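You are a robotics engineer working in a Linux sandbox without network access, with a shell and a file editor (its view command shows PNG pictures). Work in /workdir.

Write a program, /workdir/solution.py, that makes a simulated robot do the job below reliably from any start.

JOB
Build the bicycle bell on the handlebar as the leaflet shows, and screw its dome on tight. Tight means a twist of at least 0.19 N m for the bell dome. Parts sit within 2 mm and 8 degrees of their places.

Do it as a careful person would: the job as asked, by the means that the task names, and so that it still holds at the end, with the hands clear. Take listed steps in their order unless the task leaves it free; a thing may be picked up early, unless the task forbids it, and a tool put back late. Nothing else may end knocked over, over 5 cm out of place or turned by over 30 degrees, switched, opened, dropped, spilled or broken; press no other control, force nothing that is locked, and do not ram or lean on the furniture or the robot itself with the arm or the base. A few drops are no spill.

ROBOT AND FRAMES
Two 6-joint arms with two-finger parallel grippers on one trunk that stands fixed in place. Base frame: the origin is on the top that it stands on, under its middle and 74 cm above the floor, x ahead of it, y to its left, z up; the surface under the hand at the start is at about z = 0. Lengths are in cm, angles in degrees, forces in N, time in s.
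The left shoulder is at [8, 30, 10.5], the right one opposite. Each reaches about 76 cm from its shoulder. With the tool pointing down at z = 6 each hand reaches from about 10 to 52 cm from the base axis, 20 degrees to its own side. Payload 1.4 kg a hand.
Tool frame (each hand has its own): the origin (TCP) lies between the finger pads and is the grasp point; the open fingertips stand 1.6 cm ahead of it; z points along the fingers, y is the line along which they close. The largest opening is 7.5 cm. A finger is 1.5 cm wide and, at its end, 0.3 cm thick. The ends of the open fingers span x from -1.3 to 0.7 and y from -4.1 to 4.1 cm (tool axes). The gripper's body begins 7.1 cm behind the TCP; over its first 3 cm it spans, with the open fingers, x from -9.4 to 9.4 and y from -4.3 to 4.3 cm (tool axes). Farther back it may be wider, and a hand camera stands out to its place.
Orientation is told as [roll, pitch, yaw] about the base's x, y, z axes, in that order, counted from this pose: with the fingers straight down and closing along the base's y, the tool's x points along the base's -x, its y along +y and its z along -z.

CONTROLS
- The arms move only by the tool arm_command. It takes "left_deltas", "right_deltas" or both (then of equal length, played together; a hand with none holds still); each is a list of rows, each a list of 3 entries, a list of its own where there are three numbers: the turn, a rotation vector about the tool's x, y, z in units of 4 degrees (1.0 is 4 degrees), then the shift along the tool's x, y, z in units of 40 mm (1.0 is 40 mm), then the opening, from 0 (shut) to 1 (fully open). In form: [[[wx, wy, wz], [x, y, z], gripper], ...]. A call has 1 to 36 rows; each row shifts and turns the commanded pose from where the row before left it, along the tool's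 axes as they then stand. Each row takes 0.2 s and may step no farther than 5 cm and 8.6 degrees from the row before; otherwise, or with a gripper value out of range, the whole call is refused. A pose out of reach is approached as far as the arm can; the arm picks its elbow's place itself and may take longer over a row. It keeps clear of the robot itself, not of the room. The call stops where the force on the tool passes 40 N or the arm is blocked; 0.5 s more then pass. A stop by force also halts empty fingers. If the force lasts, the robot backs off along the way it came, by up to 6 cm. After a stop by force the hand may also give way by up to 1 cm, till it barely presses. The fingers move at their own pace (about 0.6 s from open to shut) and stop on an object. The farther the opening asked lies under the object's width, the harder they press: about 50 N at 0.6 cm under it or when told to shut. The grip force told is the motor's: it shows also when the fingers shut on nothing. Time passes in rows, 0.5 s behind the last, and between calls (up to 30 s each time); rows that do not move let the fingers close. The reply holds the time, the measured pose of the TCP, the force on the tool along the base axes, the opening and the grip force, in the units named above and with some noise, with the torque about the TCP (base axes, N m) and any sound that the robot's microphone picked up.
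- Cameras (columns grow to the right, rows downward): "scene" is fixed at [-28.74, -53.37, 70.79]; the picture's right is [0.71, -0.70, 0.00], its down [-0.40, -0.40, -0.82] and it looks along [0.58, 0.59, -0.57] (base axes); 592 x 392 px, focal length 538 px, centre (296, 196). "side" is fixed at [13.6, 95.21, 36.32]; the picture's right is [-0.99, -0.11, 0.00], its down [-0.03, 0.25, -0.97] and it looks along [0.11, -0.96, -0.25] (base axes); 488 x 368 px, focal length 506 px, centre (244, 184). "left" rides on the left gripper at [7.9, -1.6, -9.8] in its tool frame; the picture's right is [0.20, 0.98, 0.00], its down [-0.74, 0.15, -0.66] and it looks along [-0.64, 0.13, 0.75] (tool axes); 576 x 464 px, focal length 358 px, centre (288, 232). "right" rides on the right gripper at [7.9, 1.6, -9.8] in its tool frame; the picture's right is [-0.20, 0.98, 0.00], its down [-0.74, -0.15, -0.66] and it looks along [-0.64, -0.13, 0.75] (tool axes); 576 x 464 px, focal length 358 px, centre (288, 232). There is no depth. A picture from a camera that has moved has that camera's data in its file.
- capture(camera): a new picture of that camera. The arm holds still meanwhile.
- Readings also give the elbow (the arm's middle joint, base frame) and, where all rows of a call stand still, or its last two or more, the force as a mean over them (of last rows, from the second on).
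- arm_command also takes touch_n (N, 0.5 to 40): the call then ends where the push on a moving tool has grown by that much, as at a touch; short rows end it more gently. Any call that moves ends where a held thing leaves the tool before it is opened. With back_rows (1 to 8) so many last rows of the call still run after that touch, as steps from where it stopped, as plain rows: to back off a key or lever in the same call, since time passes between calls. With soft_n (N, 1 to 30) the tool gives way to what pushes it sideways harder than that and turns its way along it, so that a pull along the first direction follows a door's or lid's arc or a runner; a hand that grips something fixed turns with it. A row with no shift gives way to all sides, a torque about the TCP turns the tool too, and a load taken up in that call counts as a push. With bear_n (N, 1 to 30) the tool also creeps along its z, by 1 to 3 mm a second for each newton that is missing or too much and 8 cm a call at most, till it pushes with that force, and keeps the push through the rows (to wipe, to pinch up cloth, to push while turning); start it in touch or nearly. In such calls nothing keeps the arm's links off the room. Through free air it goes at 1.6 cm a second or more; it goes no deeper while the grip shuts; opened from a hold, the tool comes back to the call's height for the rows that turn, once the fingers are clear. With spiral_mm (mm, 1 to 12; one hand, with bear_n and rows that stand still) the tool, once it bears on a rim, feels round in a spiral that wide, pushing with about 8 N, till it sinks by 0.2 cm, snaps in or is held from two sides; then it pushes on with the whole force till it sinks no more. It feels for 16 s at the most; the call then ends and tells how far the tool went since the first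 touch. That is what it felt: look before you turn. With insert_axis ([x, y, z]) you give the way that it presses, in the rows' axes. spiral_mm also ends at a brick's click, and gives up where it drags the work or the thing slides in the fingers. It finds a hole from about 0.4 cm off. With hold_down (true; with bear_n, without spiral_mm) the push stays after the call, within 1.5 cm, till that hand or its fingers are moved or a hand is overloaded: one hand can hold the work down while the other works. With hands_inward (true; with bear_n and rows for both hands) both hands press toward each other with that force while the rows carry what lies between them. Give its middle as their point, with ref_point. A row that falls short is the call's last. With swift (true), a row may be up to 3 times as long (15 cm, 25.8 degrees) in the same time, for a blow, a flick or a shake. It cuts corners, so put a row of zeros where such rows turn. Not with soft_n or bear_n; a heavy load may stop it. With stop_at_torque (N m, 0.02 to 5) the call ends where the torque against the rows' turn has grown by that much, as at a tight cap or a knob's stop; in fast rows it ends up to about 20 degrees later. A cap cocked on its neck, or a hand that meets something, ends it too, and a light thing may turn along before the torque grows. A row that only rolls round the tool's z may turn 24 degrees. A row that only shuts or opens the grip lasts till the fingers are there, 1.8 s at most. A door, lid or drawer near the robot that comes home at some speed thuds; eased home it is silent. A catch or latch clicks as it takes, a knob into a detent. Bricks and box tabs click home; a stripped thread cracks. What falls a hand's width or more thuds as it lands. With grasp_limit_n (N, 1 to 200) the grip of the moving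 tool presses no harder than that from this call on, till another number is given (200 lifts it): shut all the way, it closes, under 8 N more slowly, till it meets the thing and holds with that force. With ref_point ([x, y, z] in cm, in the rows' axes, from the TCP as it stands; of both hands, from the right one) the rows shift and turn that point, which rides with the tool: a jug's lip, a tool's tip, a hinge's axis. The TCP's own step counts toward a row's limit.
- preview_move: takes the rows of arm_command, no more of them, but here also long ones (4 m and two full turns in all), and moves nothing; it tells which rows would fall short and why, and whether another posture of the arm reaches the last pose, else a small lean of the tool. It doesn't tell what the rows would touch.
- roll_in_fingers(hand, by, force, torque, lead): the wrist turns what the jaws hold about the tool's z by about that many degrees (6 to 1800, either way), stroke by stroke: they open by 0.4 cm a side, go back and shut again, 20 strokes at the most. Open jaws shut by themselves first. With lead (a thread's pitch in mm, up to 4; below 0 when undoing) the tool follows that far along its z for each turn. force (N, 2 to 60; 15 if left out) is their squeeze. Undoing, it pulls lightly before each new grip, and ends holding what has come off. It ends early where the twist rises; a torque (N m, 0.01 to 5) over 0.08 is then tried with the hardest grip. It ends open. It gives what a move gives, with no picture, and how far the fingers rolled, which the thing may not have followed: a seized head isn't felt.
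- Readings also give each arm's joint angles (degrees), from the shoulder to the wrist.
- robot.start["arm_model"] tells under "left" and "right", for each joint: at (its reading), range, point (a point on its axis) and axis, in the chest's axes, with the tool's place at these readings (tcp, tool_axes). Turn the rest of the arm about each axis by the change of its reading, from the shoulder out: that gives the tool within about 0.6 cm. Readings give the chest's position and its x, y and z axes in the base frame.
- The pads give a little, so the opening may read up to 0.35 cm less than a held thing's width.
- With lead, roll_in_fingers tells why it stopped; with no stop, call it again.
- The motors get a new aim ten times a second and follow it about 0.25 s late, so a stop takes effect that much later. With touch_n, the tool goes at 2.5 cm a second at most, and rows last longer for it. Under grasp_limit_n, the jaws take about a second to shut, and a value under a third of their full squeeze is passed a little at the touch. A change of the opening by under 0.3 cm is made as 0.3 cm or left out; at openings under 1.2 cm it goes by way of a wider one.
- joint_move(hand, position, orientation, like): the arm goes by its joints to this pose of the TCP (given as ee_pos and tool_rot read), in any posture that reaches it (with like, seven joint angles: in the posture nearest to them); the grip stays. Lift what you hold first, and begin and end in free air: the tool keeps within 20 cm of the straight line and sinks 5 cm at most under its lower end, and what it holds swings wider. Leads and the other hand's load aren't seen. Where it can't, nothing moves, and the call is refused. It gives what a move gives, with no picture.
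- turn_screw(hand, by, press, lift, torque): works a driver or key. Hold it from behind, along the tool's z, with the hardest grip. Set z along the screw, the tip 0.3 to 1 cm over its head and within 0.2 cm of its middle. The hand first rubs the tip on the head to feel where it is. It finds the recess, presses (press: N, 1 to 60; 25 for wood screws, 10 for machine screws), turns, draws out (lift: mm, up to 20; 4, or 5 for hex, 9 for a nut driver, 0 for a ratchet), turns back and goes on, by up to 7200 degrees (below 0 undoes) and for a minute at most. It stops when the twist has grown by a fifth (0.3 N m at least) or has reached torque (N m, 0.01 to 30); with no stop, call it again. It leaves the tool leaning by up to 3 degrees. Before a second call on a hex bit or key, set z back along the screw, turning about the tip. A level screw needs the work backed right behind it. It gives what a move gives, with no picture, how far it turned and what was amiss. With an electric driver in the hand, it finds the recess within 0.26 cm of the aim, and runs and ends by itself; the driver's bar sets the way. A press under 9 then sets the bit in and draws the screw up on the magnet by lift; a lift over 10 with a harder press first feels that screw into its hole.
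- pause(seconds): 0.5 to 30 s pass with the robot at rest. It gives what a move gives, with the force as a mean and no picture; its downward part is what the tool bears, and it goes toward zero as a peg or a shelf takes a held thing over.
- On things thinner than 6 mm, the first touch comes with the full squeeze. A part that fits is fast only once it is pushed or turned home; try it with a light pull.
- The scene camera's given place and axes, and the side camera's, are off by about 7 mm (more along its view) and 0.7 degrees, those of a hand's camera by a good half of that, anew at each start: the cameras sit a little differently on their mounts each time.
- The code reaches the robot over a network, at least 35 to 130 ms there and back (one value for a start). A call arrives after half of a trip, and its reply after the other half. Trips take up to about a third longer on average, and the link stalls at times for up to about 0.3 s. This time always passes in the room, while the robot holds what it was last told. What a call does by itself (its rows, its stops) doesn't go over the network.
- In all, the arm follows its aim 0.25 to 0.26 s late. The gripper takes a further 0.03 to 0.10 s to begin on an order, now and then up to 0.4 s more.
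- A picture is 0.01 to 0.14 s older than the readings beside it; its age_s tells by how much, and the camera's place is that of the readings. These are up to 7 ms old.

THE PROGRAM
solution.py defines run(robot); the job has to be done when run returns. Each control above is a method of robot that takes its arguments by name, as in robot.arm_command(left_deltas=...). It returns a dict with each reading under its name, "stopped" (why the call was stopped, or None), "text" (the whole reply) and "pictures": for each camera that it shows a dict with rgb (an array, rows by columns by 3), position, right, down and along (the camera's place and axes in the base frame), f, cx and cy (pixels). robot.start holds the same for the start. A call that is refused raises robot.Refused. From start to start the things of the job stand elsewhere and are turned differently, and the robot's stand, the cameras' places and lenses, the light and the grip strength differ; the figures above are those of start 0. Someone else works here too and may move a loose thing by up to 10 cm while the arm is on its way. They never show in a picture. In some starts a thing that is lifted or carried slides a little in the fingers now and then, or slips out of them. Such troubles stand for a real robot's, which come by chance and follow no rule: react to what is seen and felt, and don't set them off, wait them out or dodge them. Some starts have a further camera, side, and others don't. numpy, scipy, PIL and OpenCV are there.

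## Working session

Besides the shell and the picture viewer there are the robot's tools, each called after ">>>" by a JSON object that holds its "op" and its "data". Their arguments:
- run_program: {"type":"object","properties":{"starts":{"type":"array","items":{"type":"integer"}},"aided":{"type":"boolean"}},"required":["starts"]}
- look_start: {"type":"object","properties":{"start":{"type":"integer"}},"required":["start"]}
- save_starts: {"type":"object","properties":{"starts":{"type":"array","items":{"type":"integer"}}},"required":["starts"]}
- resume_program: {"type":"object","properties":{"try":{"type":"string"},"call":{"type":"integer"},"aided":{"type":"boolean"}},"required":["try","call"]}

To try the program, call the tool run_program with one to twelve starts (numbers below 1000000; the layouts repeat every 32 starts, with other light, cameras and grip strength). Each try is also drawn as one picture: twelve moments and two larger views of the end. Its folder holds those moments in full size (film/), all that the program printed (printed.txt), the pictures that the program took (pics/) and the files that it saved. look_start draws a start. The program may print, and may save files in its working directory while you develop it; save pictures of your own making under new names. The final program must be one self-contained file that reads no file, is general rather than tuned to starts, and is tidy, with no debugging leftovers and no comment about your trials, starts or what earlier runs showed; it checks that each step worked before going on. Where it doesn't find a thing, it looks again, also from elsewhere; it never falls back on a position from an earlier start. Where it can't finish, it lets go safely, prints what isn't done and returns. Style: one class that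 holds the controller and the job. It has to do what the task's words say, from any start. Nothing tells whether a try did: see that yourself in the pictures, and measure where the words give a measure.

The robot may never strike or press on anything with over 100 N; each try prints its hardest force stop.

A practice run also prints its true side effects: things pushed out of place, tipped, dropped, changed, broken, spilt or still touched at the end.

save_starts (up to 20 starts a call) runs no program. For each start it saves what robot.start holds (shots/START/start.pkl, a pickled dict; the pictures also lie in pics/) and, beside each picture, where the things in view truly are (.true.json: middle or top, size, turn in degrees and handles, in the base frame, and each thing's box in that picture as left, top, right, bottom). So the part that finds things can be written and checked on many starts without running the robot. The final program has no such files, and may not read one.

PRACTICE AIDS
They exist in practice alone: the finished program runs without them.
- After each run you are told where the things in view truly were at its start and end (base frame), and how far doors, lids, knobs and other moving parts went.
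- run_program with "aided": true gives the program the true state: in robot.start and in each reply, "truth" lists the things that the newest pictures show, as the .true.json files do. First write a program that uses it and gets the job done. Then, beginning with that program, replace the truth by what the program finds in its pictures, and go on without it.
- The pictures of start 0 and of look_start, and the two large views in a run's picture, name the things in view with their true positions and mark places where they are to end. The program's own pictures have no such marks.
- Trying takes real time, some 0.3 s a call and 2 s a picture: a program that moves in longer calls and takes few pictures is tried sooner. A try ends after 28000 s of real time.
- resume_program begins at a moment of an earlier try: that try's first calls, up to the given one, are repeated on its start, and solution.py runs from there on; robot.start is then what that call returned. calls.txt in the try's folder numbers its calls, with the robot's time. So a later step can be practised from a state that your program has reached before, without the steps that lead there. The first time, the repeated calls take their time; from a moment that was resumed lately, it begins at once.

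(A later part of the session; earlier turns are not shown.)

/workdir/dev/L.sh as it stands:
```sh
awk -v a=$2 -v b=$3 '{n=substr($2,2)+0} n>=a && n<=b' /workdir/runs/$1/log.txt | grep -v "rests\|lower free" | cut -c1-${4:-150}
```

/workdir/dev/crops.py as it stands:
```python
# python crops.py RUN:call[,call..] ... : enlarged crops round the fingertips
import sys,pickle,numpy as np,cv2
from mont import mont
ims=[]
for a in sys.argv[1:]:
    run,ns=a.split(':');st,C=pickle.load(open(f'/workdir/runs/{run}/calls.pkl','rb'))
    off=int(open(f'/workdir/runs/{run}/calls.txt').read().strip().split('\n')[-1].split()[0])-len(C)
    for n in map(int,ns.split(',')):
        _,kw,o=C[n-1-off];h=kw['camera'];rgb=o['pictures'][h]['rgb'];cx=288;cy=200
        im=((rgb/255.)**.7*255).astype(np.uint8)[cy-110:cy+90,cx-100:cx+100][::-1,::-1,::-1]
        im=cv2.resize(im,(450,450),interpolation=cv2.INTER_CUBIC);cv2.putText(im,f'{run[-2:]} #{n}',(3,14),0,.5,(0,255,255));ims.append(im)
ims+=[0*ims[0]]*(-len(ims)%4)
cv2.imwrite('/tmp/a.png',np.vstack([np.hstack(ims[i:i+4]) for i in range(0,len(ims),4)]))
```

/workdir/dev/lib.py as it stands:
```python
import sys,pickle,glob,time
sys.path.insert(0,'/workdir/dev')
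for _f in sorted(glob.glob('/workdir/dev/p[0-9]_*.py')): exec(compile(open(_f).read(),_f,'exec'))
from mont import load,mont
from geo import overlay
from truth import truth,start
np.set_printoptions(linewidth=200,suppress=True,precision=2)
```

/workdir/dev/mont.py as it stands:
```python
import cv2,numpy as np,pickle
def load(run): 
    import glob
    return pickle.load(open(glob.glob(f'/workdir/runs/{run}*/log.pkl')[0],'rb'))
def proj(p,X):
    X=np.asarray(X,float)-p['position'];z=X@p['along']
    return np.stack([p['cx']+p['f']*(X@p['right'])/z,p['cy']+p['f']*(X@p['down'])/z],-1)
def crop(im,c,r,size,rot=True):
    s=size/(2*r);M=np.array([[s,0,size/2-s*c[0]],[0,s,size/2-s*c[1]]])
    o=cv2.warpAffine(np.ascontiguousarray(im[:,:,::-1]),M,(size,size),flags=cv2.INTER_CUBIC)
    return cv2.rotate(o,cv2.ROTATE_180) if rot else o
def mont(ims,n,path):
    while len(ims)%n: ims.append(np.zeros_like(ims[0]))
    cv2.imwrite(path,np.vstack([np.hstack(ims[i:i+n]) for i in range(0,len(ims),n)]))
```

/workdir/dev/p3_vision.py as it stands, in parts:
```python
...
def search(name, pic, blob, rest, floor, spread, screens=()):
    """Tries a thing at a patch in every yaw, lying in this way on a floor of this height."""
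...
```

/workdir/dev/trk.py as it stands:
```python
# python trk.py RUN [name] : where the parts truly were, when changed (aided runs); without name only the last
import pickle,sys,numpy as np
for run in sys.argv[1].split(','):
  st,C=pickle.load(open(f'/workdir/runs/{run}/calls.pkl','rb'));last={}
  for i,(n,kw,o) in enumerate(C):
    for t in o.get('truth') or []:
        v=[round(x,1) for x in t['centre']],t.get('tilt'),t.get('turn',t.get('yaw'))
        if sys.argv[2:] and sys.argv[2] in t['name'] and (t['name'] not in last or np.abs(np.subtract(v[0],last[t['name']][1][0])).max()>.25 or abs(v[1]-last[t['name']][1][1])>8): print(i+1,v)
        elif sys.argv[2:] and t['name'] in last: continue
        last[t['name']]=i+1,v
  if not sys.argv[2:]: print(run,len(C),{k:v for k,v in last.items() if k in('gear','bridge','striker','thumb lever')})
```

>>> {"op": "run_program", "data": {"starts": [614,615,616,617,618,619,620,621,622,623,624,625], "aided": true}}

```text
start 614: the program ran to its end; ended at 549 s after 398 calls; force stops 0; side effects: none; picture: runs/049_start614/film.png
truly, at the start (base frame, cm): thumb lever middle [18.5, 6.8, 0.7], turned 120.0 degrees; bridge middle [29.1, 8.2, 2.2], turned -96.0 degrees; striker middle [23.7, -9.0, 0.7], turned 121.0 degrees; bell dome middle [49.5, -27.6, 1.3], turned -26.0 degrees; bell parts board middle [32.3, 11.4, 1.1], turned -96.0 degrees; bell leaflet middle [53.7, 10.8, 13.3], turned -81.0 degrees; blue plug middle [20.2, 65.0, 0.8], turned 0.0 degrees
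truly, at the end (base frame, cm): thumb lever middle [28.1, -16.7, 7.9], turned -91.0 degrees; bridge middle [29.5, -15.5, 8.3], turned -138.0 degrees; striker middle [30.5, -16.0, 8.4], turned 90.0 degrees; bell dome middle [30.5, -16.0, 9.1], turned 20.0 degrees; bell parts board middle [32.3, 11.4, 1.1], turned -96.0 degrees; blue plug middle [20.2, 65.0, 0.8], turned 0.0 degrees; white plug middle [11.2, 65.1, 0.6], turned 0.0 degrees; bell leaflet middle [53.7, 10.8, 13.3], turned -81.0 degrees
The bell is built; the twist on its dome was read as 0.40 N m.

start 615: the program ran to its end; ended at 953 s after 549 calls; force stops 0; side effects: none; picture: runs/049_start615/film.png
truly, at the start (base frame, cm): thumb lever middle [21.9, 23.9, 1.9], turned -26.0 degrees; gear middle [30.5, 21.7, 2.0], turned -93.0 degrees; bridge middle [24.3, 14.5, 2.2], turned -93.0 degrees; striker middle [26.9, -12.3, 0.7], turned 39.0 degrees; bell dome middle [30.9, -34.3, 1.3], turned -24.0 degrees; bell leaflet middle [58.5, 21.7, 13.3], turned -83.0 degrees; bell parts board middle [27.3, 17.8, 1.1], turned -93.0 degrees
truly, at the end (base frame, cm): thumb lever middle [28.1, -6.8, 7.9], turned -87.0 degrees; gear middle [30.5, -4.6, 7.6], turned 90.0 degrees; bridge middle [29.5, -5.5, 8.3], turned 43.0 degrees; striker middle [30.5, -6.0, 8.4], turned -90.0 degrees; bell dome middle [30.5, -6.0, 9.1], turned -145.0 degrees; bell parts board middle [27.2, 17.9, 1.1], turned -93.0 degrees; bell leaflet middle [58.5, 21.7, 13.3], turned -83.0 degrees; blue plug middle [20.2, 75.0, 0.8], turned 0.0 degrees
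   [202 arm_command] STOP stopped in row 12 (left hand): the held thing left the tool; the commanded pose is now the measured one []
 310.9 #202 TROUBLE the striker has slipped out of the fingers
 421.7 #251 TROUBLE the fingers missed the striker
The bell is built; the twist on its dome was read as 0.43 N m.

start 616: the program ran to its end; ended at 585 s after 393 calls; force stops 0; side effects: none; picture: runs/049_start616/film.png
truly, at the start (base frame, cm): thumb lever middle [24.2, -12.8, 0.7], turned -52.0 degrees; gear middle [26.6, 25.2, 2.0], turned -83.0 degrees; bridge middle [21.7, 17.1, 2.2], turned -83.0 degrees; striker middle [29.4, 8.2, 0.7], turned -11.0 degrees; bell dome middle [15.4, -17.8, 1.3], turned 44.0 degrees; bell leaflet middle [57.6, 22.7, 13.3], turned -101.0 degrees; bell parts board middle [24.1, 20.9, 1.1], turned -83.0 degrees
truly, at the end (base frame, cm): thumb lever middle [28.1, -6.8, 7.9], turned -91.0 degrees; gear middle [30.5, -4.7, 7.6], turned 74.0 degrees; bridge middle [29.5, -5.5, 8.3], turned -137.0 degrees; striker middle [30.5, -6.0, 8.4], turned -90.0 degrees; bell dome middle [30.5, -6.0, 9.1], turned -148.0 degrees; bell parts board middle [24.0, 20.9, 1.1], turned -83.0 degrees; bell leaflet middle [57.6, 22.7, 13.3], turned -101.0 degrees; white plug middle [11.2, 75.1, 0.6], turned 0.0 degrees
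   [219 arm_command] STOP stopped in row 32 (right hand): the held thing left the tool; the commanded pose is now the measured one []
 297.9 #219 TROUBLE the striker has slipped out of the fingers
The bell is built; the twist on its dome was read as 0.40 N m.

start 617: the program ran to its end; ended at 1325 s after 888 calls; force stops 0; side effects: none; picture: runs/049_start617/film.png
truly, at the start (base frame, cm): thumb lever middle [37.1, -1.9, 0.7], turned -112.0 degrees; gear middle [20.8, 17.8, 2.0], turned -99.0 degrees; bridge middle [13.9, 11.3, 2.2], turned -99.0 degrees; striker middle [14.4, 24.2, 0.8], turned -88.0 degrees; bell dome middle [19.1, -0.8, 1.3], turned 41.0 degrees; bell leaflet middle [56.4, 11.0, 13.3], turned -74.0 degrees; bell parts board middle [17.3, 14.3, 1.1], turned -99.0 degrees
truly, at the end (base frame, cm): thumb lever middle [28.1, -11.7, 7.9], turned -90.0 degrees; gear middle [30.5, -9.6, 7.6], turned 73.0 degrees; bridge middle [29.3, -11.4, 8.1], turned -120.0 degrees; striker middle [30.5, -11.0, 8.4], turned 57.0 degrees; bell dome middle [30.5, -11.0, 9.1], turned -125.0 degrees; bell parts board middle [16.8, 13.4, 1.1], turned -96.0 degrees; blue plug middle [20.2, 70.0, 0.8], turned 0.0 degrees; bell leaflet middle [56.4, 11.0, 13.3], turned -74.0 degrees; white plug middle [11.2, 70.1, 0.6], turned 0.0 degrees
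   [67 arm_command] STOP stopped in row 1 (left hand): the held thing left the tool; the commanded pose is now the measured one []
 158.6 #68 TROUBLE the lever fell as it was handed over
 888.7 #599 TROUBLE the striker does not stay in its place
The bell is built; the twist on its dome was read as 0.47 N m.

start 618: the program ran to its end; ended at 711 s after 475 calls; force stops 0; side effects: none; picture: runs/049_start618/film.png
truly, at the start (base frame, cm): thumb lever middle [10.0, 16.2, 0.7], turned -137.0 degrees; bridge middle [21.1, 12.6, 2.2], turned -79.0 degrees; striker middle [29.9, 27.8, 0.7], turned -166.0 degrees; bell dome middle [35.4, -16.0, 1.3], turned -92.0 degrees; bell leaflet middle [47.4, 24.2, 13.3], turned -89.0 degrees; bell parts board middle [23.2, 16.6, 1.1], turned -79.0 degrees
truly, at the end (base frame, cm): bridge middle [19.5, -5.5, 8.3], turned -136.0 degrees; striker middle [20.5, -6.0, 8.4], turned -91.0 degrees; bell dome middle [20.5, -6.0, 9.1], turned 158.0 degrees; bell parts board middle [23.2, 16.6, 1.1], turned -79.0 degrees; bell leaflet middle [47.4, 24.2, 13.3], turned -89.0 degrees; blue plug middle [10.2, 75.0, 0.8], turned 0.0 degrees
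   [235 arm_command] STOP stopped in row 31 (left hand): the held thing left the tool; the commanded pose is now the measured one []
 301.2 #235 TROUBLE the striker has slipped out of the fingers
The bell is built; the twist on its dome was read as 0.46 N m.

start 619: the program ran to its end; ended at 571 s after 358 calls; force stops 0; side effects: none; picture: runs/049_start619/film.png
truly, at the start (base frame, cm): thumb lever middle [21.6, 8.4, 0.7], turned -119.0 degrees; gear middle [39.3, 26.1, 2.0], turned -84.0 degrees; bridge middle [34.4, 18.0, 2.2], turned -84.0 degrees; striker middle [38.0, 35.2, 0.7], turned 175.0 degrees; bell dome middle [28.6, -20.9, 1.3], turned 54.0 degrees; bell parts board middle [36.7, 21.8, 1.1], turned -84.0 degrees; bell leaflet middle [59.4, 13.8, 13.3], turned -94.0 degrees
truly, at the end (base frame, cm): thumb lever middle [28.1, -1.8, 7.9], turned -87.0 degrees; gear middle [30.5, 0.3, 7.6], turned -113.0 degrees; bridge middle [29.5, -0.5, 8.3], turned -136.0 degrees; striker middle [30.5, -1.0, 8.4], turned 90.0 degrees; bell dome middle [30.5, -1.0, 9.1], turned 150.0 degrees; bell parts board middle [36.7, 21.8, 1.1], turned -84.0 degrees; bell leaflet middle [59.4, 13.8, 13.3], turned -94.0 degrees
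The bell is built; the twist on its dome was read as 0.45 N m.

start 620: the program ran to its end; ended at 571 s after 394 calls; force stops 0; side effects: none; picture: runs/049_start620/film.png
truly, at the start (base frame, cm): thumb lever middle [41.6, 0.5, 0.7], turned 22.0 degrees; gear middle [21.8, 18.1, 2.0], turned -109.0 degrees; bridge middle [13.9, 12.9, 2.2], turned -109.0 degrees; striker middle [41.0, 25.2, 0.7], turned -160.0 degrees; bell dome middle [20.1, -22.1, 1.3], turned 126.0 degrees; bell leaflet middle [62.1, 14.8, 13.3], turned -88.0 degrees; bell parts board middle [17.7, 15.3, 1.1], turned -109.0 degrees
truly, at the end (base frame, cm): thumb lever middle [28.1, -6.7, 7.9], turned -90.0 degrees; gear middle [30.5, -4.7, 7.6], turned -99.0 degrees; bridge middle [29.6, -5.5, 8.3], turned -137.0 degrees; striker middle [30.5, -6.0, 8.4], turned -91.0 degrees; bell dome middle [30.5, -6.0, 9.1], turned -61.0 degrees; bell parts board middle [17.7, 15.3, 1.1], turned -109.0 degrees; blue plug middle [20.2, 75.0, 0.8], turned 0.0 degrees; white plug middle [11.2, 75.1, 0.6], turned 0.0 degrees; bell leaflet middle [62.1, 14.8, 13.3], turned -88.0 degrees
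 104.3 #55 TROUBLE the lever has turned too far in the fingers
The bell is built; the twist on its dome was read as 0.45 N m.

start 621: the program ran to its end; ended at 639 s after 399 calls; force stops 0; side effects: none; picture: runs/049_start621/film.png
truly, at the start (base frame, cm): thumb lever middle [42.3, 39.3, 0.7], turned -11.0 degrees; gear middle [54.1, 25.3, 2.0], turned -160.0 degrees; bridge middle [45.0, 28.1, 2.2], turned -160.0 degrees; striker middle [46.4, 9.9, 0.7], turned 94.0 degrees; bell dome middle [7.2, 6.7, 1.3], turned -21.0 degrees; bell parts board middle [49.3, 26.7, 1.1], turned -160.0 degrees; bell leaflet middle [69.2, 7.3, 13.3], turned -139.0 degrees
truly, at the end (base frame, cm): thumb lever middle [29.2, 10.7, 7.9], turned -134.0 degrees; striker middle [31.5, 9.6, 8.4], turned 45.0 degrees; bell dome middle [31.5, 9.5, 9.1], turned 27.0 degrees; bell parts board middle [49.3, 26.7, 1.1], turned -160.0 degrees
The bell is built; the twist on its dome was read as 0.39 N m.

start 622: the program ran to its end; ended at 618 s after 396 calls; force stops 0; side effects: none; picture: runs/049_start622/film.png
truly, at the start (base frame, cm): thumb lever middle [40.5, 7.8, 0.7], turned -150.0 degrees; bridge middle [23.1, 18.7, 2.2], turned -120.0 degrees; striker middle [25.7, 0.4, 0.7], turned 23.0 degrees; bell dome middle [22.3, -14.5, 1.3], turned -40.0 degrees; bell parts board middle [27.3, 20.4, 1.1], turned -120.0 degrees; bell leaflet middle [61.8, 8.5, 13.3], turned -88.0 degrees
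truly, at the end (base frame, cm): thumb lever middle [28.1, -6.8, 7.9], turned -89.0 degrees; gear middle [30.5, -4.7, 7.6], turned -135.0 degrees; bridge middle [29.5, -5.5, 8.3], turned -137.0 degrees; striker middle [30.5, -6.0, 8.4], turned 90.0 degrees; bell dome middle [30.5, -6.0, 9.1], turned -6.0 degrees; bell parts board middle [27.2, 20.4, 1.1], turned -120.0 degrees; blue plug middle [20.2, 75.0, 0.8], turned 0.0 degrees; white plug middle [11.2, 75.1, 0.6], turned 0.0 degrees
The bell is built; the twist on its dome was read as 0.38 N m.

start 623: the program ran to its end; ended at 722 s after 492 calls; force stops 0; side effects: none; picture: runs/049_start623/film.png
truly, at the start (base frame, cm): thumb lever middle [33.7, 3.8, 0.7], turned 56.0 degrees; gear middle [32.7, 16.2, 2.0], turned -85.0 degrees; bridge middle [27.5, 8.2, 2.2], turned -85.0 degrees; striker middle [18.8, -18.9, 0.7], turned -41.0 degrees; bell dome middle [18.5, -8.8, 1.3], turned -76.0 degrees; bell parts board middle [30.0, 12.0, 1.1], turned -85.0 degrees; bell leaflet middle [54.3, 6.4, 13.3], turned -100.0 degrees; blue plug middle [20.2, 65.0, 0.8], turned 0.0 degrees
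truly, at the end (base frame, cm): thumb lever middle [28.1, -16.8, 7.9], turned -90.0 degrees; gear middle [30.5, -14.7, 7.6], turned -147.0 degrees; bridge middle [29.5, -15.5, 8.3], turned 44.0 degrees; striker middle [30.4, -16.0, 8.4], turned -90.0 degrees; bell dome middle [30.5, -16.0, 9.1], turned 94.0 degrees; bell parts board middle [30.0, 11.9, 1.1], turned -85.0 degrees; white plug middle [11.2, 65.1, 0.6], turned 0.0 degrees; bell leaflet middle [54.3, 6.4, 13.3], turned -100.0 degrees
The bell is built; the twist on its dome was read as 0.45 N m.

start 624: the program ran to its end; ended at 826 s after 538 calls; force stops 0; side effects: none; picture: runs/049_start624/film.png
truly, at the start (base frame, cm): thumb lever middle [22.1, 0.7, 1.3], turned -109.0 degrees; gear middle [24.2, 13.6, 2.0], turned -110.0 degrees; bridge middle [16.1, 8.6, 2.2], turned -110.0 degrees; striker middle [35.2, 17.2, 0.7], turned 144.0 degrees; bell dome middle [25.5, -21.4, 1.3], turned 97.0 degrees; bell leaflet middle [53.3, 10.2, 13.3], turned -93.0 degrees; bell parts board middle [20.0, 10.9, 1.1], turned -110.0 degrees; blue plug middle [20.2, 65.0, 0.8], turned 0.0 degrees
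truly, at the end (base frame, cm): thumb lever middle [28.1, -16.8, 7.9], turned -90.0 degrees; gear middle [30.5, -14.7, 7.6], turned -164.0 degrees; bridge middle [29.5, -15.5, 8.3], turned 43.0 degrees; striker middle [30.5, -16.0, 8.4], turned 90.0 degrees; bell dome middle [30.5, -16.0, 9.1], turned 71.0 degrees; bell parts board middle [20.0, 10.8, 1.1], turned -110.0 degrees; blue plug middle [20.2, 65.0, 0.8], turned 0.0 degrees; bell leaflet middle [53.3, 10.2, 13.3], turned -93.0 degrees
   [52 arm_command] STOP stopped in row 20 (right hand): the held thing left the tool; the commanded pose is now the measured one []
 143.4 #52 TROUBLE the lever has slipped out of the fingers
 183.7 #82 TROUBLE the lever has turned too far in the fingers
The bell is built; the twist on its dome was read as 0.44 N m.

start 625: the program ran to its end; ended at 608 s after 370 calls; force stops 0; side effects: none; picture: runs/049_start625/film.png
truly, at the start (base frame, cm): thumb lever middle [18.1, -1.0, 0.7], turned 127.0 degrees; bridge middle [25.9, 14.3, 2.2], turned -96.0 degrees; striker middle [24.6, -15.6, 0.7], turned 50.0 degrees; bell dome middle [43.6, -27.0, 1.3], turned -28.0 degrees; bell parts board middle [29.1, 17.4, 1.1], turned -96.0 degrees; bell leaflet middle [59.4, 2.9, 13.3], turned -83.0 degrees
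truly, at the end (base frame, cm): thumb lever middle [28.1, -11.8, 7.9], turned -91.0 degrees; gear middle [30.5, -9.7, 7.6], turned -129.0 degrees; striker middle [30.4, -11.0, 8.4], turned 90.0 degrees; bell dome middle [30.5, -11.0, 9.1], turned -142.0 degrees; bell parts board middle [29.0, 17.4, 1.1], turned -96.0 degrees
The bell is built; the twist on its dome was read as 0.52 N m.
```

```bash
cd /workdir/dev; python trk.py 049_start617 bridge | tail -22; echo; python trk.py 049_start617 striker | tail -42; python trk.py 049_start618; grep "==\|TROUBLE\|inspect\|astray\|grasp seated\|glimpse" ../runs/049_start617/log.txt | awk '{n=substr($2,2)+0} n>=280' | cut -c1-140
```

```text
1 ([13.9, 11.3, 2.2], 0, -99.0)
202 ([13.9, 11.5, 5.3], 0, -99.0)
203 ([29.4, -10.3, 12.1], 1, -137.0)
204 ([29.0, -10.8, 10.8], 0, -137.0)
206 ([29.3, -10.4, 10.8], 0, -138.0)
211 ([29.3, -10.5, 9.5], 8, -139.0)
213 ([29.5, -10.6, 9.2], 8, -138.0)
218 ([29.5, -10.7, 8.7], 9, -138.0)
224 ([29.8, -10.6, 9.2], 9, -139.0)
226 ([29.5, -10.5, 9.1], 9, -139.0)
229 ([29.3, -10.5, 8.8], 9, -139.0)
233 ([29.3, -10.4, 9.1], 9, -139.0)
234 ([29.6, -10.7, 9.2], 10, -139.0)
238 ([29.7, -10.8, 8.8], 10, -139.0)
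244 ([29.7, -10.7, 8.4], 40, -135.0)
414 ([29.7, -10.7, 8.4], 51, -133.0)
415 ([29.8, -10.8, 8.3], 71, -132.0)
416 ([29.8, -10.8, 8.3], 81, -133.0)
418 ([29.8, -10.9, 8.2], 90, -133.0)
478 ([29.7, -11.2, 8.1], 93, -132.0)
566 ([29.4, -11.5, 8.0], 92, -127.0)
818 ([29.3, -11.4, 8.0], 83, -121.0)

399 ([30.5, -11.1, 11.1], 0, 91.0)
406 ([30.4, -10.9, 10.8], 1, 90.0)
409 ([30.5, -11.0, 10.5], 1, 90.0)
410 ([30.5, -11.0, 10.1], 1, 90.0)
412 ([30.5, -11.0, 9.5], 1, 90.0)
414 ([30.5, -11.0, 9.1], 1, 90.0)
416 ([30.5, -11.0, 8.8], 1, 90.0)
458 ([30.5, -10.9, 12.4], 2, 89.0)
459 ([30.7, -11.0, 11.5], 2, 88.0)
460 ([30.8, -11.2, 10.7], 2, 88.0)
464 ([30.5, -10.8, 11.1], 2, 90.0)
466 ([30.3, -11.1, 11.1], 2, 90.0)
468 ([30.4, -11.2, 11.4], 2, 90.0)
471 ([30.4, -11.0, 10.9], 1, 90.0)
474 ([30.5, -11.0, 10.4], 1, 90.0)
476 ([30.5, -11.0, 10.0], 1, 90.0)
478 ([30.5, -11.0, 9.6], 1, 91.0)
486 ([30.5, -11.0, 9.3], 1, 90.0)
528 ([30.6, -10.9, 13.0], 4, 92.0)
529 ([30.4, -11.0, 11.6], 4, 91.0)
530 ([30.4, -11.1, 11.1], 4, 91.0)
532 ([30.7, -10.8, 11.3], 2, 89.0)
539 ([30.6, -10.9, 11.0], 1, 90.0)
541 ([30.6, -10.7, 10.6], 2, 90.0)
553 ([30.8, -10.6, 11.2], 1, 89.0)
554 ([30.5, -10.9, 11.0], 1, 90.0)
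561 ([30.6, -11.0, 10.5], 1, 89.0)
563 ([30.5, -11.0, 10.0], 1, 90.0)
565 ([30.5, -11.0, 9.6], 1, 90.0)
568 ([30.6, -11.0, 9.3], 0, 89.0)
641 ([30.5, -11.1, 12.9], 1, 93.0)
642 ([30.6, -11.1, 11.8], 2, 90.0)
643 ([30.6, -11.1, 10.7], 2, 89.0)
646 ([30.4, -11.0, 11.2], 1, 90.0)
651 ([30.5, -10.9, 10.7], 1, 90.0)
652 ([30.5, -11.0, 11.2], 1, 90.0)
655 ([30.4, -10.8, 10.7], 1, 90.0)
658 ([30.5, -11.0, 10.3], 1, 90.0)
659 ([30.5, -11.0, 9.8], 1, 90.0)
661 ([30.5, -11.0, 9.4], 1, 90.0)
688 ([30.5, -11.0, 9.0], 4, 89.0)
689 ([30.5, -11.0, 8.5], 4, 89.0)
049_start618 475 {'thumb lever': (475, ([18.1, -6.8, 7.9], 5, -91.0)), 'bridge': (475, ([19.5, -5.5, 8.3], 3, -136.0)), 'striker': (475, ([20.5, -6.0, 8.4], 0, -91.0)), 'gear': (351, ([20.5, -4.7, 7.6], 0, 158.0))}
 644.4 #375 == advance striker
 694.2 #423 == check striker
 694.2 #424 inspect striker 0.7 0.94 [ 1.45 -3.72  0.75  0.   -0.02  0.55]
 694.2 #424 grasp seated striker right 0.3 4.29
 712.5 #441 inspect striker 0.68 0.94 [ 1.96 -0.84  1.14 -0.   -0.01  0.52]
 712.5 #441 grasp seated striker left 0.38 4.29
 767.3 #492 inspect striker 0.82 1.0 [2.45 3.94 0.85 0.   0.   1.26]
 767.3 #492 grasp seated striker right 0.42 4.29
 799.2 #516 inspect striker 0.66 1.0 [ 3.26 -1.38  1.38  0.01 -0.    1.2 ]
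 799.2 #516 grasp seated striker right 0.42 1.25
 854.6 #575 inspect striker 0.76 0.95 [ 0.51 -0.99 -0.86 -0.   -0.01  1.07]
 854.6 #575 grasp seated striker left 0.61 4.29
 888.7 #599 TROUBLE the striker does not stay in its place
 889.7 #601 inspect striker 0.8 1.0 [ 1.56  1.34  0.22 -0.   -0.    1.17]
 889.7 #601 == check striker
 889.7 #602 inspect striker 0.8 1.0 [ 2.27  2.31 -0.03  0.01  0.    1.27]
 889.7 #602 grasp seated striker right 0.59 1.25
 922.9 #625 inspect striker 0.79 0.96 [ 1.88  0.17  2.99  0.01 -0.02  0.98]
 922.9 #625 grasp seated striker left 0.76 1.25
 974.4 #673 inspect striker 0.77 0.96 [2.4  2.12 1.55 0.01 0.01 1.01]
 974.4 #673 grasp seated striker left 0.88 1.25
 998.0 #697 inspect striker 0.69 0.84 [3.45 0.77 0.14 0.01 0.   0.12]
 998.0 #697 == check bridge
 998.0 #698 inspect bridge 0.42 0.57 [ 1.92  1.54  0.5  -0.   -0.    0.33]
 998.0 #698 == check lever
 998.0 #699 inspect lever 0.77 0.5 [ 1.45 -3.82 -4.21  0.03 -0.   -0.03]
 998.0 #699 == advance dome
1295.7 #867 == check lever
1295.7 #868 inspect lever 0.83 0.36 [ 1.1  -1.97 -6.26  0.    0.01  0.02]
1295.7 #868 grasp seated lever right 0.39 0.59
1317.3 #886 inspect lever 0.74 0.43 [ 0.95 -2.63 -0.34 -0.04 -0.02  0.08]
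```

```bash
cd /workdir/dev; sh L.sh 049_start617 200 256 170; python crops.py 049_start617:212,222,232,241,246,247,424,698
```

```text
 334.2 #201 grip 3.36 59.7
 334.2 #201 off [-0.   -0.03  0.   -0.03  0.    0.04]
 342.0 #207 anchor bell 0.53 0.8 [-0.04  0.91 -0.13  0.03  0.02  0.  ]
 342.0 #207 hold bridge [0.68 0.79] [-1.81  7.07 -0.88  0.13 -0.    0.  ] TRUE dz 0.04 free -0.10 tilt 0
 342.0 #207 line up 3.3 [ 6.38  4.45 -0.49 -0.03  0.04  0.07]
 344.5 #210 anchor bell 0.45 0.84 [ 0.15  0.24 -0.14 -0.03 -0.02  0.03]
 344.5 #210 hold bridge [0.77 0.77] [-0.06 -0.01  0.42 -0.   -0.01  0.  ] TRUE dz 0.08 free 0.03 tilt 8
 344.5 #210 line up 3.3 [-0.07  0.28  0.44 -0.11 -0.05 -0.09]
 348.2 #214 anchor bell 0.37 0.69 [-0.    0.04 -0.03  0.03 -0.01 -0.03]
 348.2 #214 hold bridge [0.72 0.72] [-0.01  0.51 -0.27  0.    0.    0.  ] TRUE dz 0.07 free -0.18 tilt 8
 348.2 #214 line up 1.68 [ 0.32  0.18 -0.32  0.07 -0.01  0.06]
 349.6 #216 anchor bell 0.37 0.69 [ 0.04 -0.15 -0.02  0.02  0.03 -0.02]
 349.6 #216 hold bridge [0.76 0.76] [ 0.    0.39 -0.3  -0.   -0.01  0.  ] TRUE dz 0.00 free 0.03 tilt 8
 349.6 #216 line up 1.68 [ 0.76  0.32 -0.63 -0.01  0.05  0.09]
 354.1 #221 lower bears [-0.21  0.03  0.06 -0.05  0.03 -0.25] 0.56 5.6
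 354.9 #223 anchor bell 0.35 0.71 [-0.01 -0.01  0.27 -0.09  0.09 -0.01]
 354.9 #223 hold bridge [0.68 0.68] [ 0.02  0.02 -0.25  0.01  0.01 -0.  ] TRUE dz 0.00 free 0.17 tilt 9
 354.9 #223 home? [-0.09  0.08 -0.13 -0.07  0.07 -0.29]
 358.1 #227 anchor bell 0.39 0.69 [-0.06 -0.07  0.02  0.   -0.01  0.05]
 358.1 #227 hold bridge [0.63 0.65] [-0.03  0.65  0.18 -0.   -0.02  0.  ] TRUE dz -0.10 free -0.18 tilt 9
 358.1 #227 line up 1.68 [ 0.61  0.2   0.15  0.01 -0.05  0.02]
 361.1 #230 lower bears [ 0.3  -0.17  0.2   0.08  0.02 -0.53] 0.33 4.1
 361.9 #232 anchor bell 0.32 0.69 [ 0.43  0.17 -0.43  0.06 -0.04 -0.15]
 361.9 #232 hold bridge [0.64 0.65] [ 0.01  0.49 -0.14 -0.   -0.01  0.  ] TRUE dz -0.21 free -0.08 tilt 9
 361.9 #232 home? [ 1.08  0.32 -0.35  0.16 -0.01 -0.68]
 364.4 #235 anchor bell 0.38 0.69 [-0.22  0.02  0.14  0.   -0.03  0.09]
 364.4 #235 hold bridge [0.71 0.72] [ 0.03 -0.39  0.45 -0.01  0.02 -0.  ] TRUE dz 0.11 free 0.03 tilt 10
 364.4 #235 line up 1.68 [-0.63 -0.42  0.59  0.06 -0.04  0.13]
 369.8 #241 lower bears [-0.5  -0.09  0.05  0.07 -0.08 -0.2 ] 0.77 6.7
 370.6 #243 anchor bell 0.35 0.72 [-0.33 -0.01  0.07  0.02 -0.1   0.08]
 370.6 #243 hold bridge [0.67 0.67] [ 0.06 -0.45 -0.23  0.01  0.02 -0.  ] TRUE dz 0.17 free 0.25 tilt 10
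 370.6 #243 home? [-1.09 -0.45  0.05 -0.03  0.06 -0.2 ]
 372.1 #244 release 0.9 [0.3 0.3 0.3 0.3 0.3]
 374.0 #245 == check bridge
 374.0 #246 anchor bell 0.37 0.75 [-0.16 -0.18 -0.04 -0.08 -0.04 -0.1 ]
 374.0 #246 inspect bridge 0.51 0.42 [-0.18 -0.58  0.43  0.01  0.   -0.21]
 374.0 #246 == check lever
 374.0 #247 anchor bell 0.38 0.78 [-0.01 -0.03  0.02  0.   -0.01  0.01]
 374.0 #247 inspect lever 0.75 0.51 [ 1.42 -2.79 -0.79  0.    0.01  0.01]
 374.0 #247 == advance striker
 374.0 #247 no plan 48990.8 48987.88
 384.6 #249 anchor board 0.81 0.72 [ 0.01  0.05  0.3   0.01 -0.02  0.39]
 384.6 #249 spotted striker 0.48 0.96 [-4.13  8.7  93.24 14.13 23.98  0.71]
 384.6 #249 plan striker left stop 26 total 37.45 efforts 34.11 1.38 pick [-8.99 42.81  0.45 14.83 25.06  2.23] put [ 31.3   31.3  -85.99  29.5   38.59   2.25] w 4.29
 384.6 #249 drag striker 4.21 17.06 left 5.4 [6.06 3.5  0.  ] [-9.94 37.12 28.88 15.59 25.86  1.66]
 406.5 #252 anchor board 0.9 0.22 [-0.    0.    0.21 -0.22 -0.   -0.02]Traceback (most recent call last):
  File "/workdir/dev/crops.py", line 9, in <module>
    _,kw,o=C[n-1-off];h=kw['camera'];rgb=o['pictures'][h]['rgb'];cx=288;cy=200
                        ~~^^^^^^^^^^
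KeyError: 'camera'
```

View /tmp/a.png

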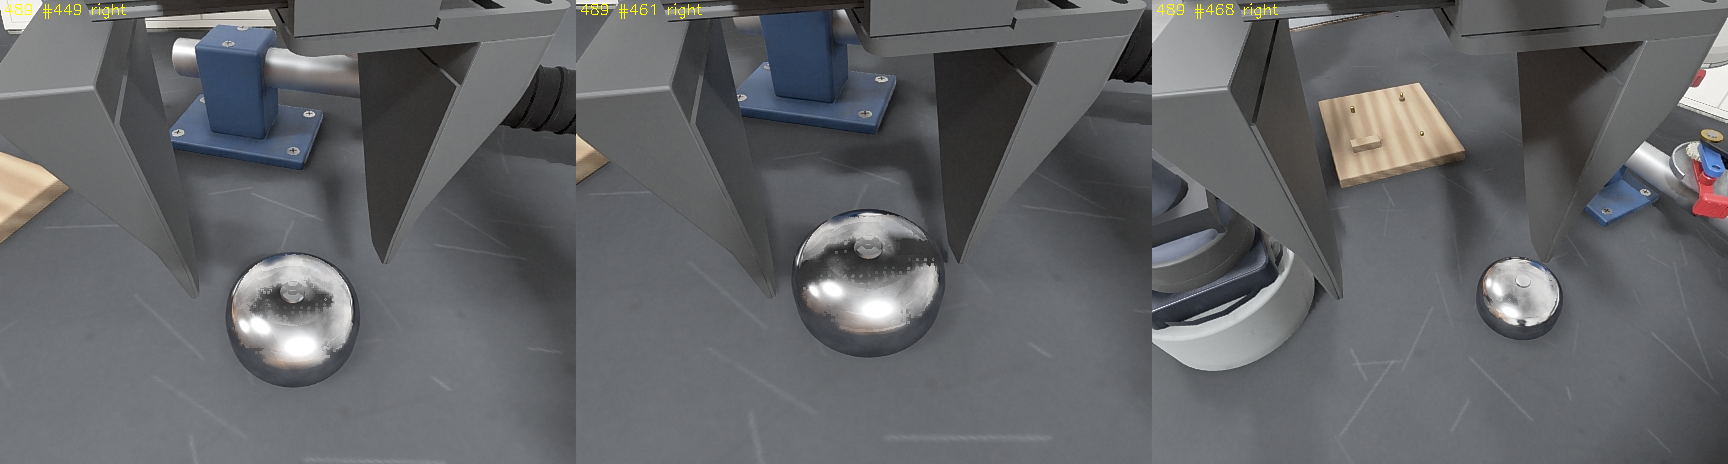

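```bash
cd /workdir/dev; python crops.py 049_start617:207,210,216,223,232,243,246,424,698,699
```

```text
(no output)
```

View /tmp/a.png

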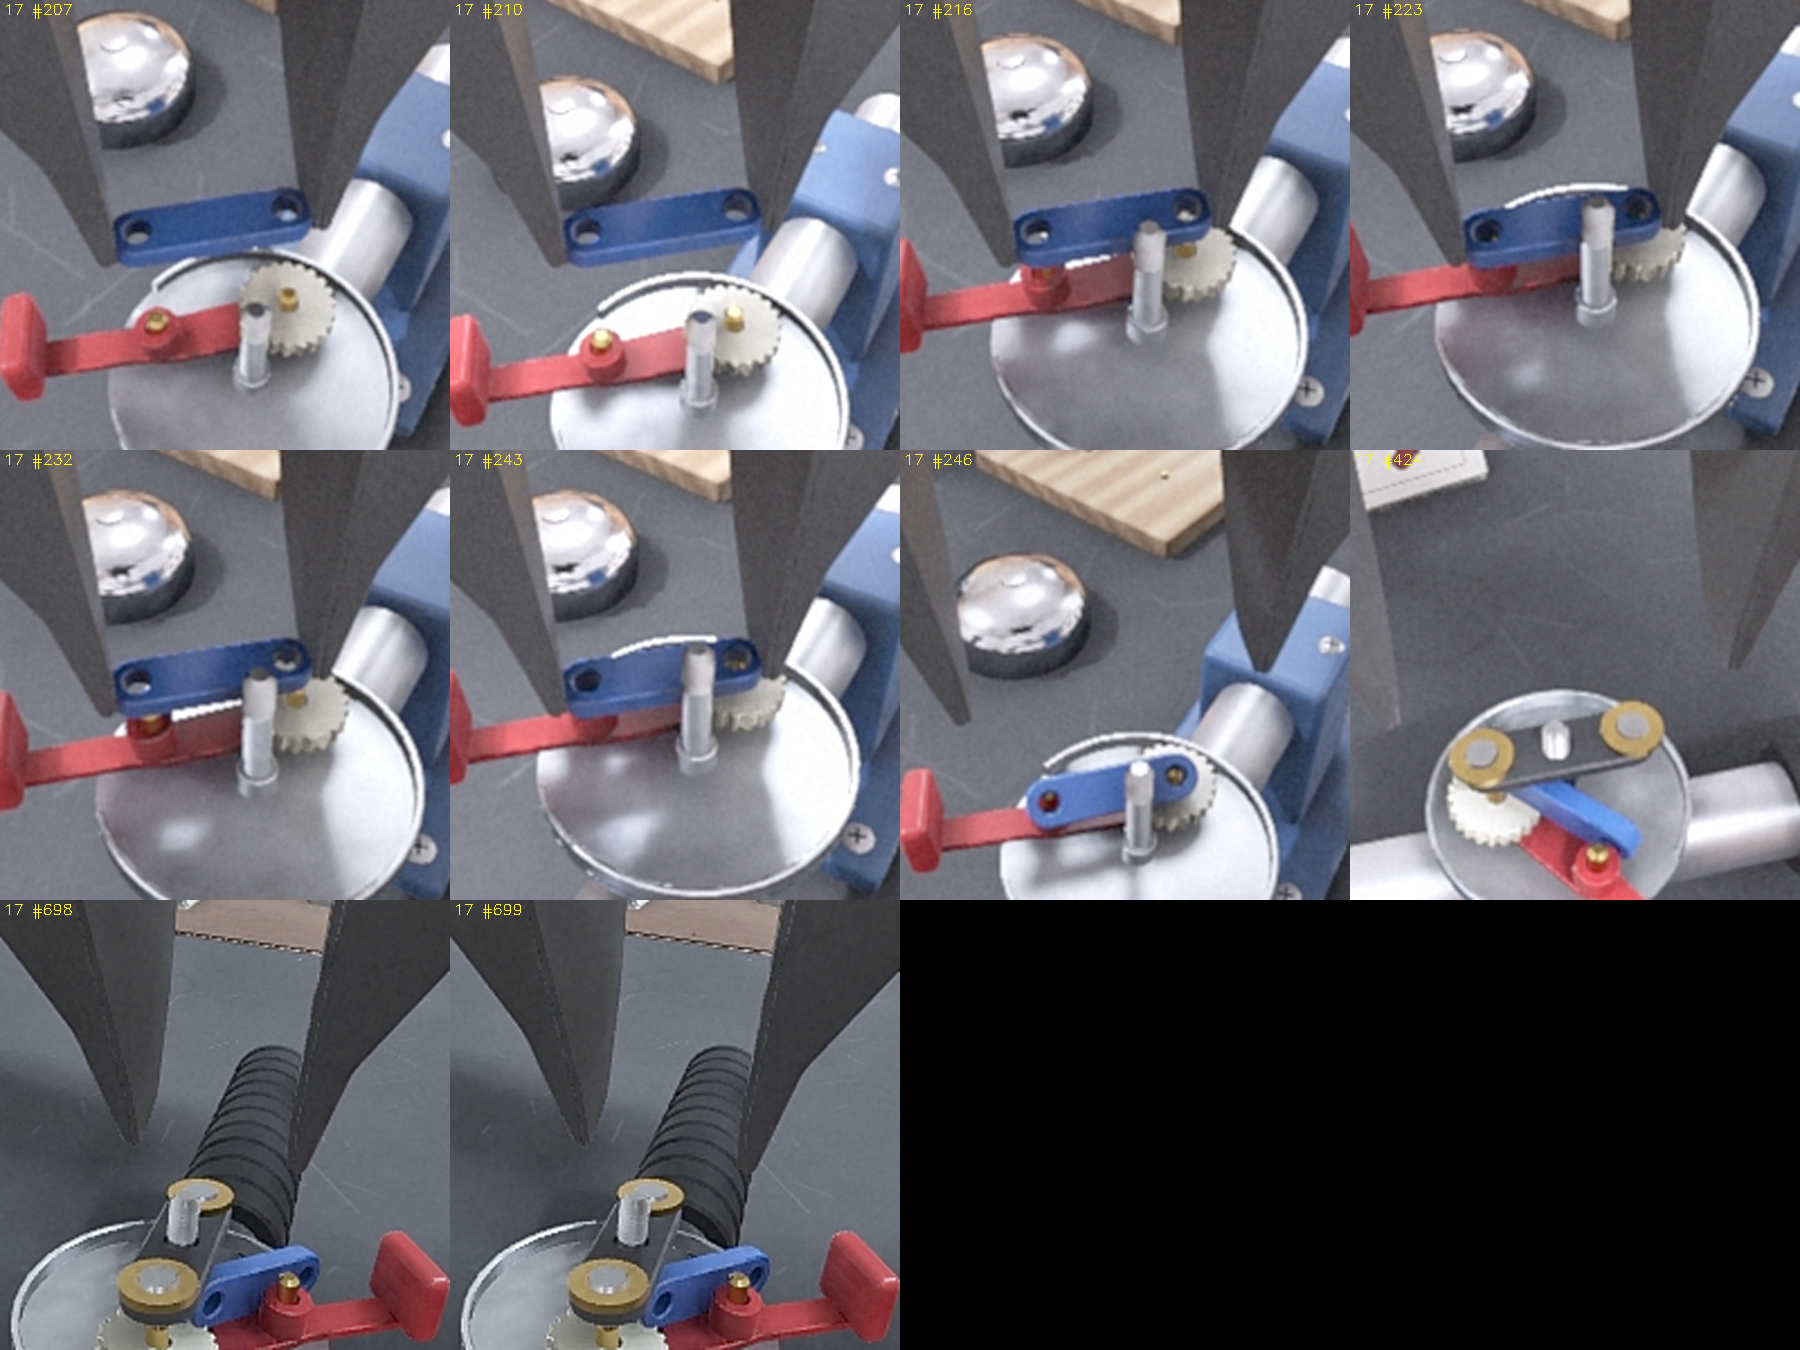

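```bash
cd /workdir/dev; cat > g33.py <<'EOF'
import glob,re,pickle,sys,numpy as np
A=[]
N={'lever':'thumb lever','striker':'striker','bridge':'bridge','gear':'gear'}
ZS={'lever':7.9,'gear':7.6,'bridge':8.3,'striker':8.4}
for d in sorted(glob.glob('../runs/04[0134679]_start*')):
    try: st,C=pickle.load(open(d+'/calls.pkl','rb'))
    except Exception: continue
    for l in open(d+'/log.txt'):
        m=re.search(r'#(\d+) inspect (lever|striker|bridge|gear) (\S+) (\S+) \[(.*?)\]',l)
        if not m: continue
        off=np.array(m[5].split(),float);match,share=float(m[3]),float(m[4]);t=[]
        for k in range(int(m[1])-1,max(int(m[1])-30,0),-1):
            t=[x for x in C[k][2].get('truth') or [] if x['name']==N[m[2]]]
            if t: break
        if not t: continue
        A.append((d[8:],int(m[1]),m[2],match,share,off,t[0]['centre'][2]-ZS[m[2]],t[0]['tilt']))
pickle.dump(A,open('insp.pkl','wb'))
EOF
python g33.py; python - <<'EOF'
import pickle,numpy as np
np.set_printoptions(precision=2,suppress=True,linewidth=200)
A=pickle.load(open('/workdir/dev/insp.pkl','rb'))
for n in ('lever','gear','bridge','striker'):
    G=[a for a in A if a[2]==n and a[4]>.15 and abs(a[6])<.15 and a[7]<8];B=[a for a in A if a[2]==n and a[4]>.15 and not(abs(a[6])<.15 and a[7]<8)]
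    print(n,len(G),np.percentile([a[3] for a in G],[0,1,3,5,10,25,50,75]),'height',np.percentile([a[5][5] for a in G],[0,1,5,50,95,99,100]))
    print('   low:',[(a[0][-3:],a[1],a[3],a[4]) for a in G if a[3]<.55])
    print('   bad:',[(a[0][-3:],a[1],a[3],a[4],float(a[5][5]),round(a[6],1),a[7]) for a in B if a[3]>.25 and (abs(a[5][5]-a[6])>.3 or a[7]>=8)])
EOF
```

```text
lever 588 [0.15 0.41 0.51 0.57 0.63 0.7  0.76 0.79] height [-0.18 -0.15 -0.08  0.04  0.25  0.33  0.48]
   low: [('294', 243, 0.38, 0.85), ('294', 449, 0.53, 0.6), ('297', 162, 0.46, 0.83), ('298', 252, 0.45, 0.36), ('314', 456, 0.19, 0.34), ('316', 203, 0.49, 0.51), ('317', 518, 0.5, 0.87), ('362', 106, 0.49, 0.78), ('117', 166, 0.5, 0.69), ('117', 2000, 0.53, 0.37), ('117', 2263, 0.4, 0.62), ('120', 838, 0.4, 0.36), ('120', 988, 0.5, 0.28), ('121', 518, 0.33, 0.63), ('125', 158, 0.15, 0.17), ('417', 132, 0.46, 0.81), ('426', 289, 0.45, 0.36), ('489', 168, 0.44, 0.85), ('501', 106, 0.41, 0.87), ('615', 257, 0.47, 0.16), ('624', 157, 0.51, 0.73)]
   bad: [('294', 180, 0.58, 1.0, 0.67, 0.6, 14)]
gear 92 [0.23 0.54 0.58 0.6  0.63 0.67 0.69 0.72] height [-0.13 -0.11 -0.05 -0.    0.11  0.31  0.75]
   low: [('125', 133, 0.23, 1.0)]
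   bad: [('120', 108, 0.28, 0.92, 0.57, -7.2, 0), ('125', 121, 0.33, 0.51, 0.08, 0.2, 16)]
bridge 336 [0.   0.03 0.08 0.45 0.64 0.77 0.85 0.89] height [-0.25 -0.21 -0.12  0.02  0.14  0.23  0.68]
   low: [('290', 189, 0.52, 0.79), ('294', 354, 0.5, 0.74), ('297', 303, 0.25, 0.55), ('297', 699, 0.01, 0.3), ('309', 560, 0.05, 0.52), ('309', 571, 0.07, 0.66), ('309', 578, 0.08, 0.61), ('309', 584, 0.02, 0.48), ('309', 594, 0.09, 0.77), ('309', 605, 0.07, 0.47), ('309', 766, 0.04, 1.0), ('309', 769, 0.05, 0.67), ('309', 775, 0.05, 0.99), ('309', 777, 0.11, 0.75), ('309', 780, 0.02, 0.93), ('318', 215, 0.54, 0.78), ('361', 217, 0.41, 0.74), ('375', 479, 0.4, 0.52), ('393', 254, 0.51, 0.72), ('117', 453, 0.35, 0.47), ('457', 414, 0.0, 0.55), ('614', 221, 0.46, 0.92)]
   bad: [('617', 246, 0.51, 0.42, -0.21, 0.1, 40), ('617', 698, 0.42, 0.57, 0.33, -0.4, 91)]
striker 163 [0.02 0.08 0.08 0.1  0.49 0.64 0.69 0.73] height [-0.09 -0.05 -0.02  0.09  0.7   1.24  1.71]
   low: [('309', 560, 0.08, 0.98), ('309', 571, 0.12, 0.94), ('309', 578, 0.12, 0.97), ('309', 584, 0.12, 0.91), ('309', 594, 0.09, 0.96), ('309', 605, 0.1, 0.95), ('309', 685, 0.1, 1.0), ('309', 688, 0.08, 1.0), ('309', 690, 0.07, 0.96), ('309', 692, 0.08, 0.97), ('309', 695, 0.1, 0.95), ('309', 697, 0.08, 0.96), ('309', 699, 0.12, 0.97), ('117', 1541, 0.02, 0.59), ('120', 648, 0.54, 0.86), ('120', 709, 0.53, 0.85), ('120', 747, 0.46, 0.82), ('120', 881, 0.48, 0.81), ('120', 949, 0.54, 0.85), ('120', 986, 0.47, 0.75), ('120', 1063, 0.51, 0.85), ('472', 512, 0.54, 0.21)]
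   bad: []
```

```bash
cd /workdir/dev; cat h1.py; cat logged.py | head -80; python - <<'EOF'
import pickle,numpy as np
A=pickle.load(open('/workdir/dev/insp.pkl','rb'))
for r in ('290','294','318','361','375','393','614','297'):
    print(r,[(a[1],a[3],a[4]) for a in A if a[0].endswith(r) and a[2]=='bridge'])
EOF
```

```text
# free-depth scatter of holds in logged runs
from lib import *
import os
def replay(run):
    st,C=pickle.load(open(f'/workdir/runs/{run}/calls.pkl','rb'))
    return st,C
def builder(run,n):
    b=object.__new__(BellBuilder);vars(b).update(pickle.load(open(f'/workdir/runs/{run}/state{n}.pkl','rb')));return b
def states(run): return sorted(int(f.split('state')[-1][:-4]) for f in glob.glob(f'/workdir/runs/{run}/state*.pkl'))
def pic_at(b,C,n):
    _,kw,o=C[n-1];h=kw['camera'];k=n-1
    while C[k][0] in('capture','preview_move'): k-=1
    b.reading=C[k][2];b.robot=NS(capture=lambda camera:o,show=lambda *a:None,say=lambda *a:None);p=b.look(h);p.rgb=o['pictures'][h]['rgb'];return p
_b=builder
def builder(run,n):
    b=_b(run,n)
    for k,v in dict(tried=[],glimpses=[],last_known=np.eye(4)).items(): vars(b).setdefault(k,v)
    b.say=lambda *a:print('   ',*[np.round(x,2) if isinstance(x,(float,np.floating,np.ndarray)) else x for x in a])
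    return b
_b2=builder
def builder(run,n):
    b=_b2(run,n)
    if not hasattr(b.arms['left'],'tinge'):
        st=replay(run)[0]
        for h in HANDS: b.arms[h].tinge=tinge_of(st['pictures'][h])
    return b
_b3=builder
def builder(run,n):
    b=_b3(run,n)
    for a in b.arms.values(): vars(a).setdefault('balks',[])
    return b
import pickle,time,cv2,numpy as np
from types import SimpleNamespace as NS
from mont import mont
from geo import overlay
class Logged:
    """dev wrapper: keeps every capture with the reading before it"""
    def __init__(s,r,G=None): s.r=r;s.start=r.start;s.last=r.start;s.log=[];s.Refused=r.Refused;s.tag='';s.truth=None;s.n=0;s.G=G;s.ims=[];s.calls=[]
    def __getattr__(s,name):
        def call(**kw):
            out=getattr(s.r,name)(**kw);s.n+=1
            s.calls.append((name,kw,{k:v for k,v in out.items()}))
            if name=='capture':
                s.truth=out.get('truth');s.rgb=out['pictures'][kw['camera']]['rgb']
            elif name!='preview_move':
                s.last=out;notes=[l for l in out['text'].split('\n') if l.split(':')[0] not in out and l.strip()]
                if notes or out['stopped']: s.say(f'   [{s.n} {name}]','STOP' if 'torque grew' not in str(out['stopped']) else '',out['stopped'],notes)
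            return out
        return call
    def say(s,*a):
        print(*a,file=open('log.txt','a'))
        if a[1] in ('TROUBLE','STOP'): print(*a)
    def show(s,pic,things,label):
        G=s.G;placed=[(G['SHAPES'][n] if isinstance(n,str) else n,T) for n,T in things];pts=[]
        for i,(m,T) in enumerate(placed):
            pts.append((G['edges'](m,T,pic,placed[:i]+placed[i+1:],stride=3).pixels,(0,255,0) if i==0 else (255,0,255)))
        c=G['carry'](things[0][1],placed[0][0].corners).mean(0)
        im=overlay(NS(rgb=((s.rgb/255.)**.7*255).astype(np.uint8)),pts,300,centre=G['project'](pic,c),r=3.8*pic.f/np.linalg.norm(c-pic.T[:3,3]))
        cv2.putText(im,f'{s.n} {label} {things[0][0]}',(3,14),0,.5,(0,255,255));s.ims.append(im)
    def snapshot(s,b): pickle.dump({k:v for k,v in vars(b).items() if k not in('robot','come_over')},open(f'state{s.n}.pkl','wb'))
    def save(s):
        pickle.dump((s.start,s.calls),open('calls.pkl','wb'))
        for k in range(0,len(s.ims),24): mont(s.ims[k:k+24],6,f'show{k//24}.png')

def resumed(robot,G,path):
    r=Logged(robot,G);r.n=int(path.split('state')[-1][:-4]);b=object.__new__(G['BellBuilder']);vars(b).update(pickle.load(open(path,'rb')));b.robot=r
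    return b
def _true(s,name,T,pic):
    """aided: (true middle - estimated middle) and the free-depth fit's change of height"""
    G=s.G
    if not s.truth: return ''
    t=[t for t in s.truth if t['name']==dict(lever='thumb lever',dome='bell dome').get(name,name)]
    if not t: return 'unseen'
    t=t[0];c=G['carry'](T,G['SHAPES'][name].corners)
    f=G['fit'](G['in_hand'](G['SHAPES'][name]),T,pic,[3,8,5,1,.3,1],(5,4,3,2,1.5,1.5,1.5),[],None,pic.tool[:3,:3])
    return f"TRUE dz {(np.mean(t['foot_top_z'])+t['centre'][2])/2-(c[:,2].min()+c[:,2].max())/2:.2f} free {f.T[2,3]-T[2,3]:.2f} tilt {t['tilt']}"
Logged.true=_true
290 [(189, 0.52, 0.79), (279, 0.92, 0.52)]
294 [(354, 0.5, 0.74), (448, 0.85, 0.56), (547, 0.72, 0.42)]
318 [(215, 0.54, 0.78), (303, 0.82, 0.46)]
361 [(217, 0.41, 0.74), (219, 0.82, 0.82), (414, 0.81, 0.49)]
375 [(353, 0.82, 0.69), (415, 0.89, 0.59), (448, 0.79, 0.55), (479, 0.4, 0.52), (481, 0.89, 0.42)]
393 [(254, 0.51, 0.72), (365, 0.86, 0.66), (483, 0.83, 0.45)]
614 [(221, 0.46, 0.92), (283, 0.88, 0.6)]
297 [(303, 0.25, 0.55), (305, 0.8, 0.73), (322, 0.71, 0.92), (348, 0.84, 0.65), (395, 0.86, 0.67), (407, 0.0, 0.0), (410, 0.85, 0.79), (427, 0.82, 0.81), (439, 0.0, 0.0), (442, 0.79, 0.84), (448, 0.0, 0.12), (451, 0.81, 0.65), (472, 0.86, 0.63), (514, 0.75, 0.71), (531, 0.81, 0.79), (546, 0.86, 0.82), (563, 0.81, 0.82), (595, 0.0, 0.0), (598, 0.83, 0.65), (611, 0.86, 0.69), (632, 0.72, 0.68), (647, 0.82, 0.78), (664, 0.84, 0.82), (699, 0.01, 0.3), (702, 0.79, 0.76), (722, 0.8, 0.65)]
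```

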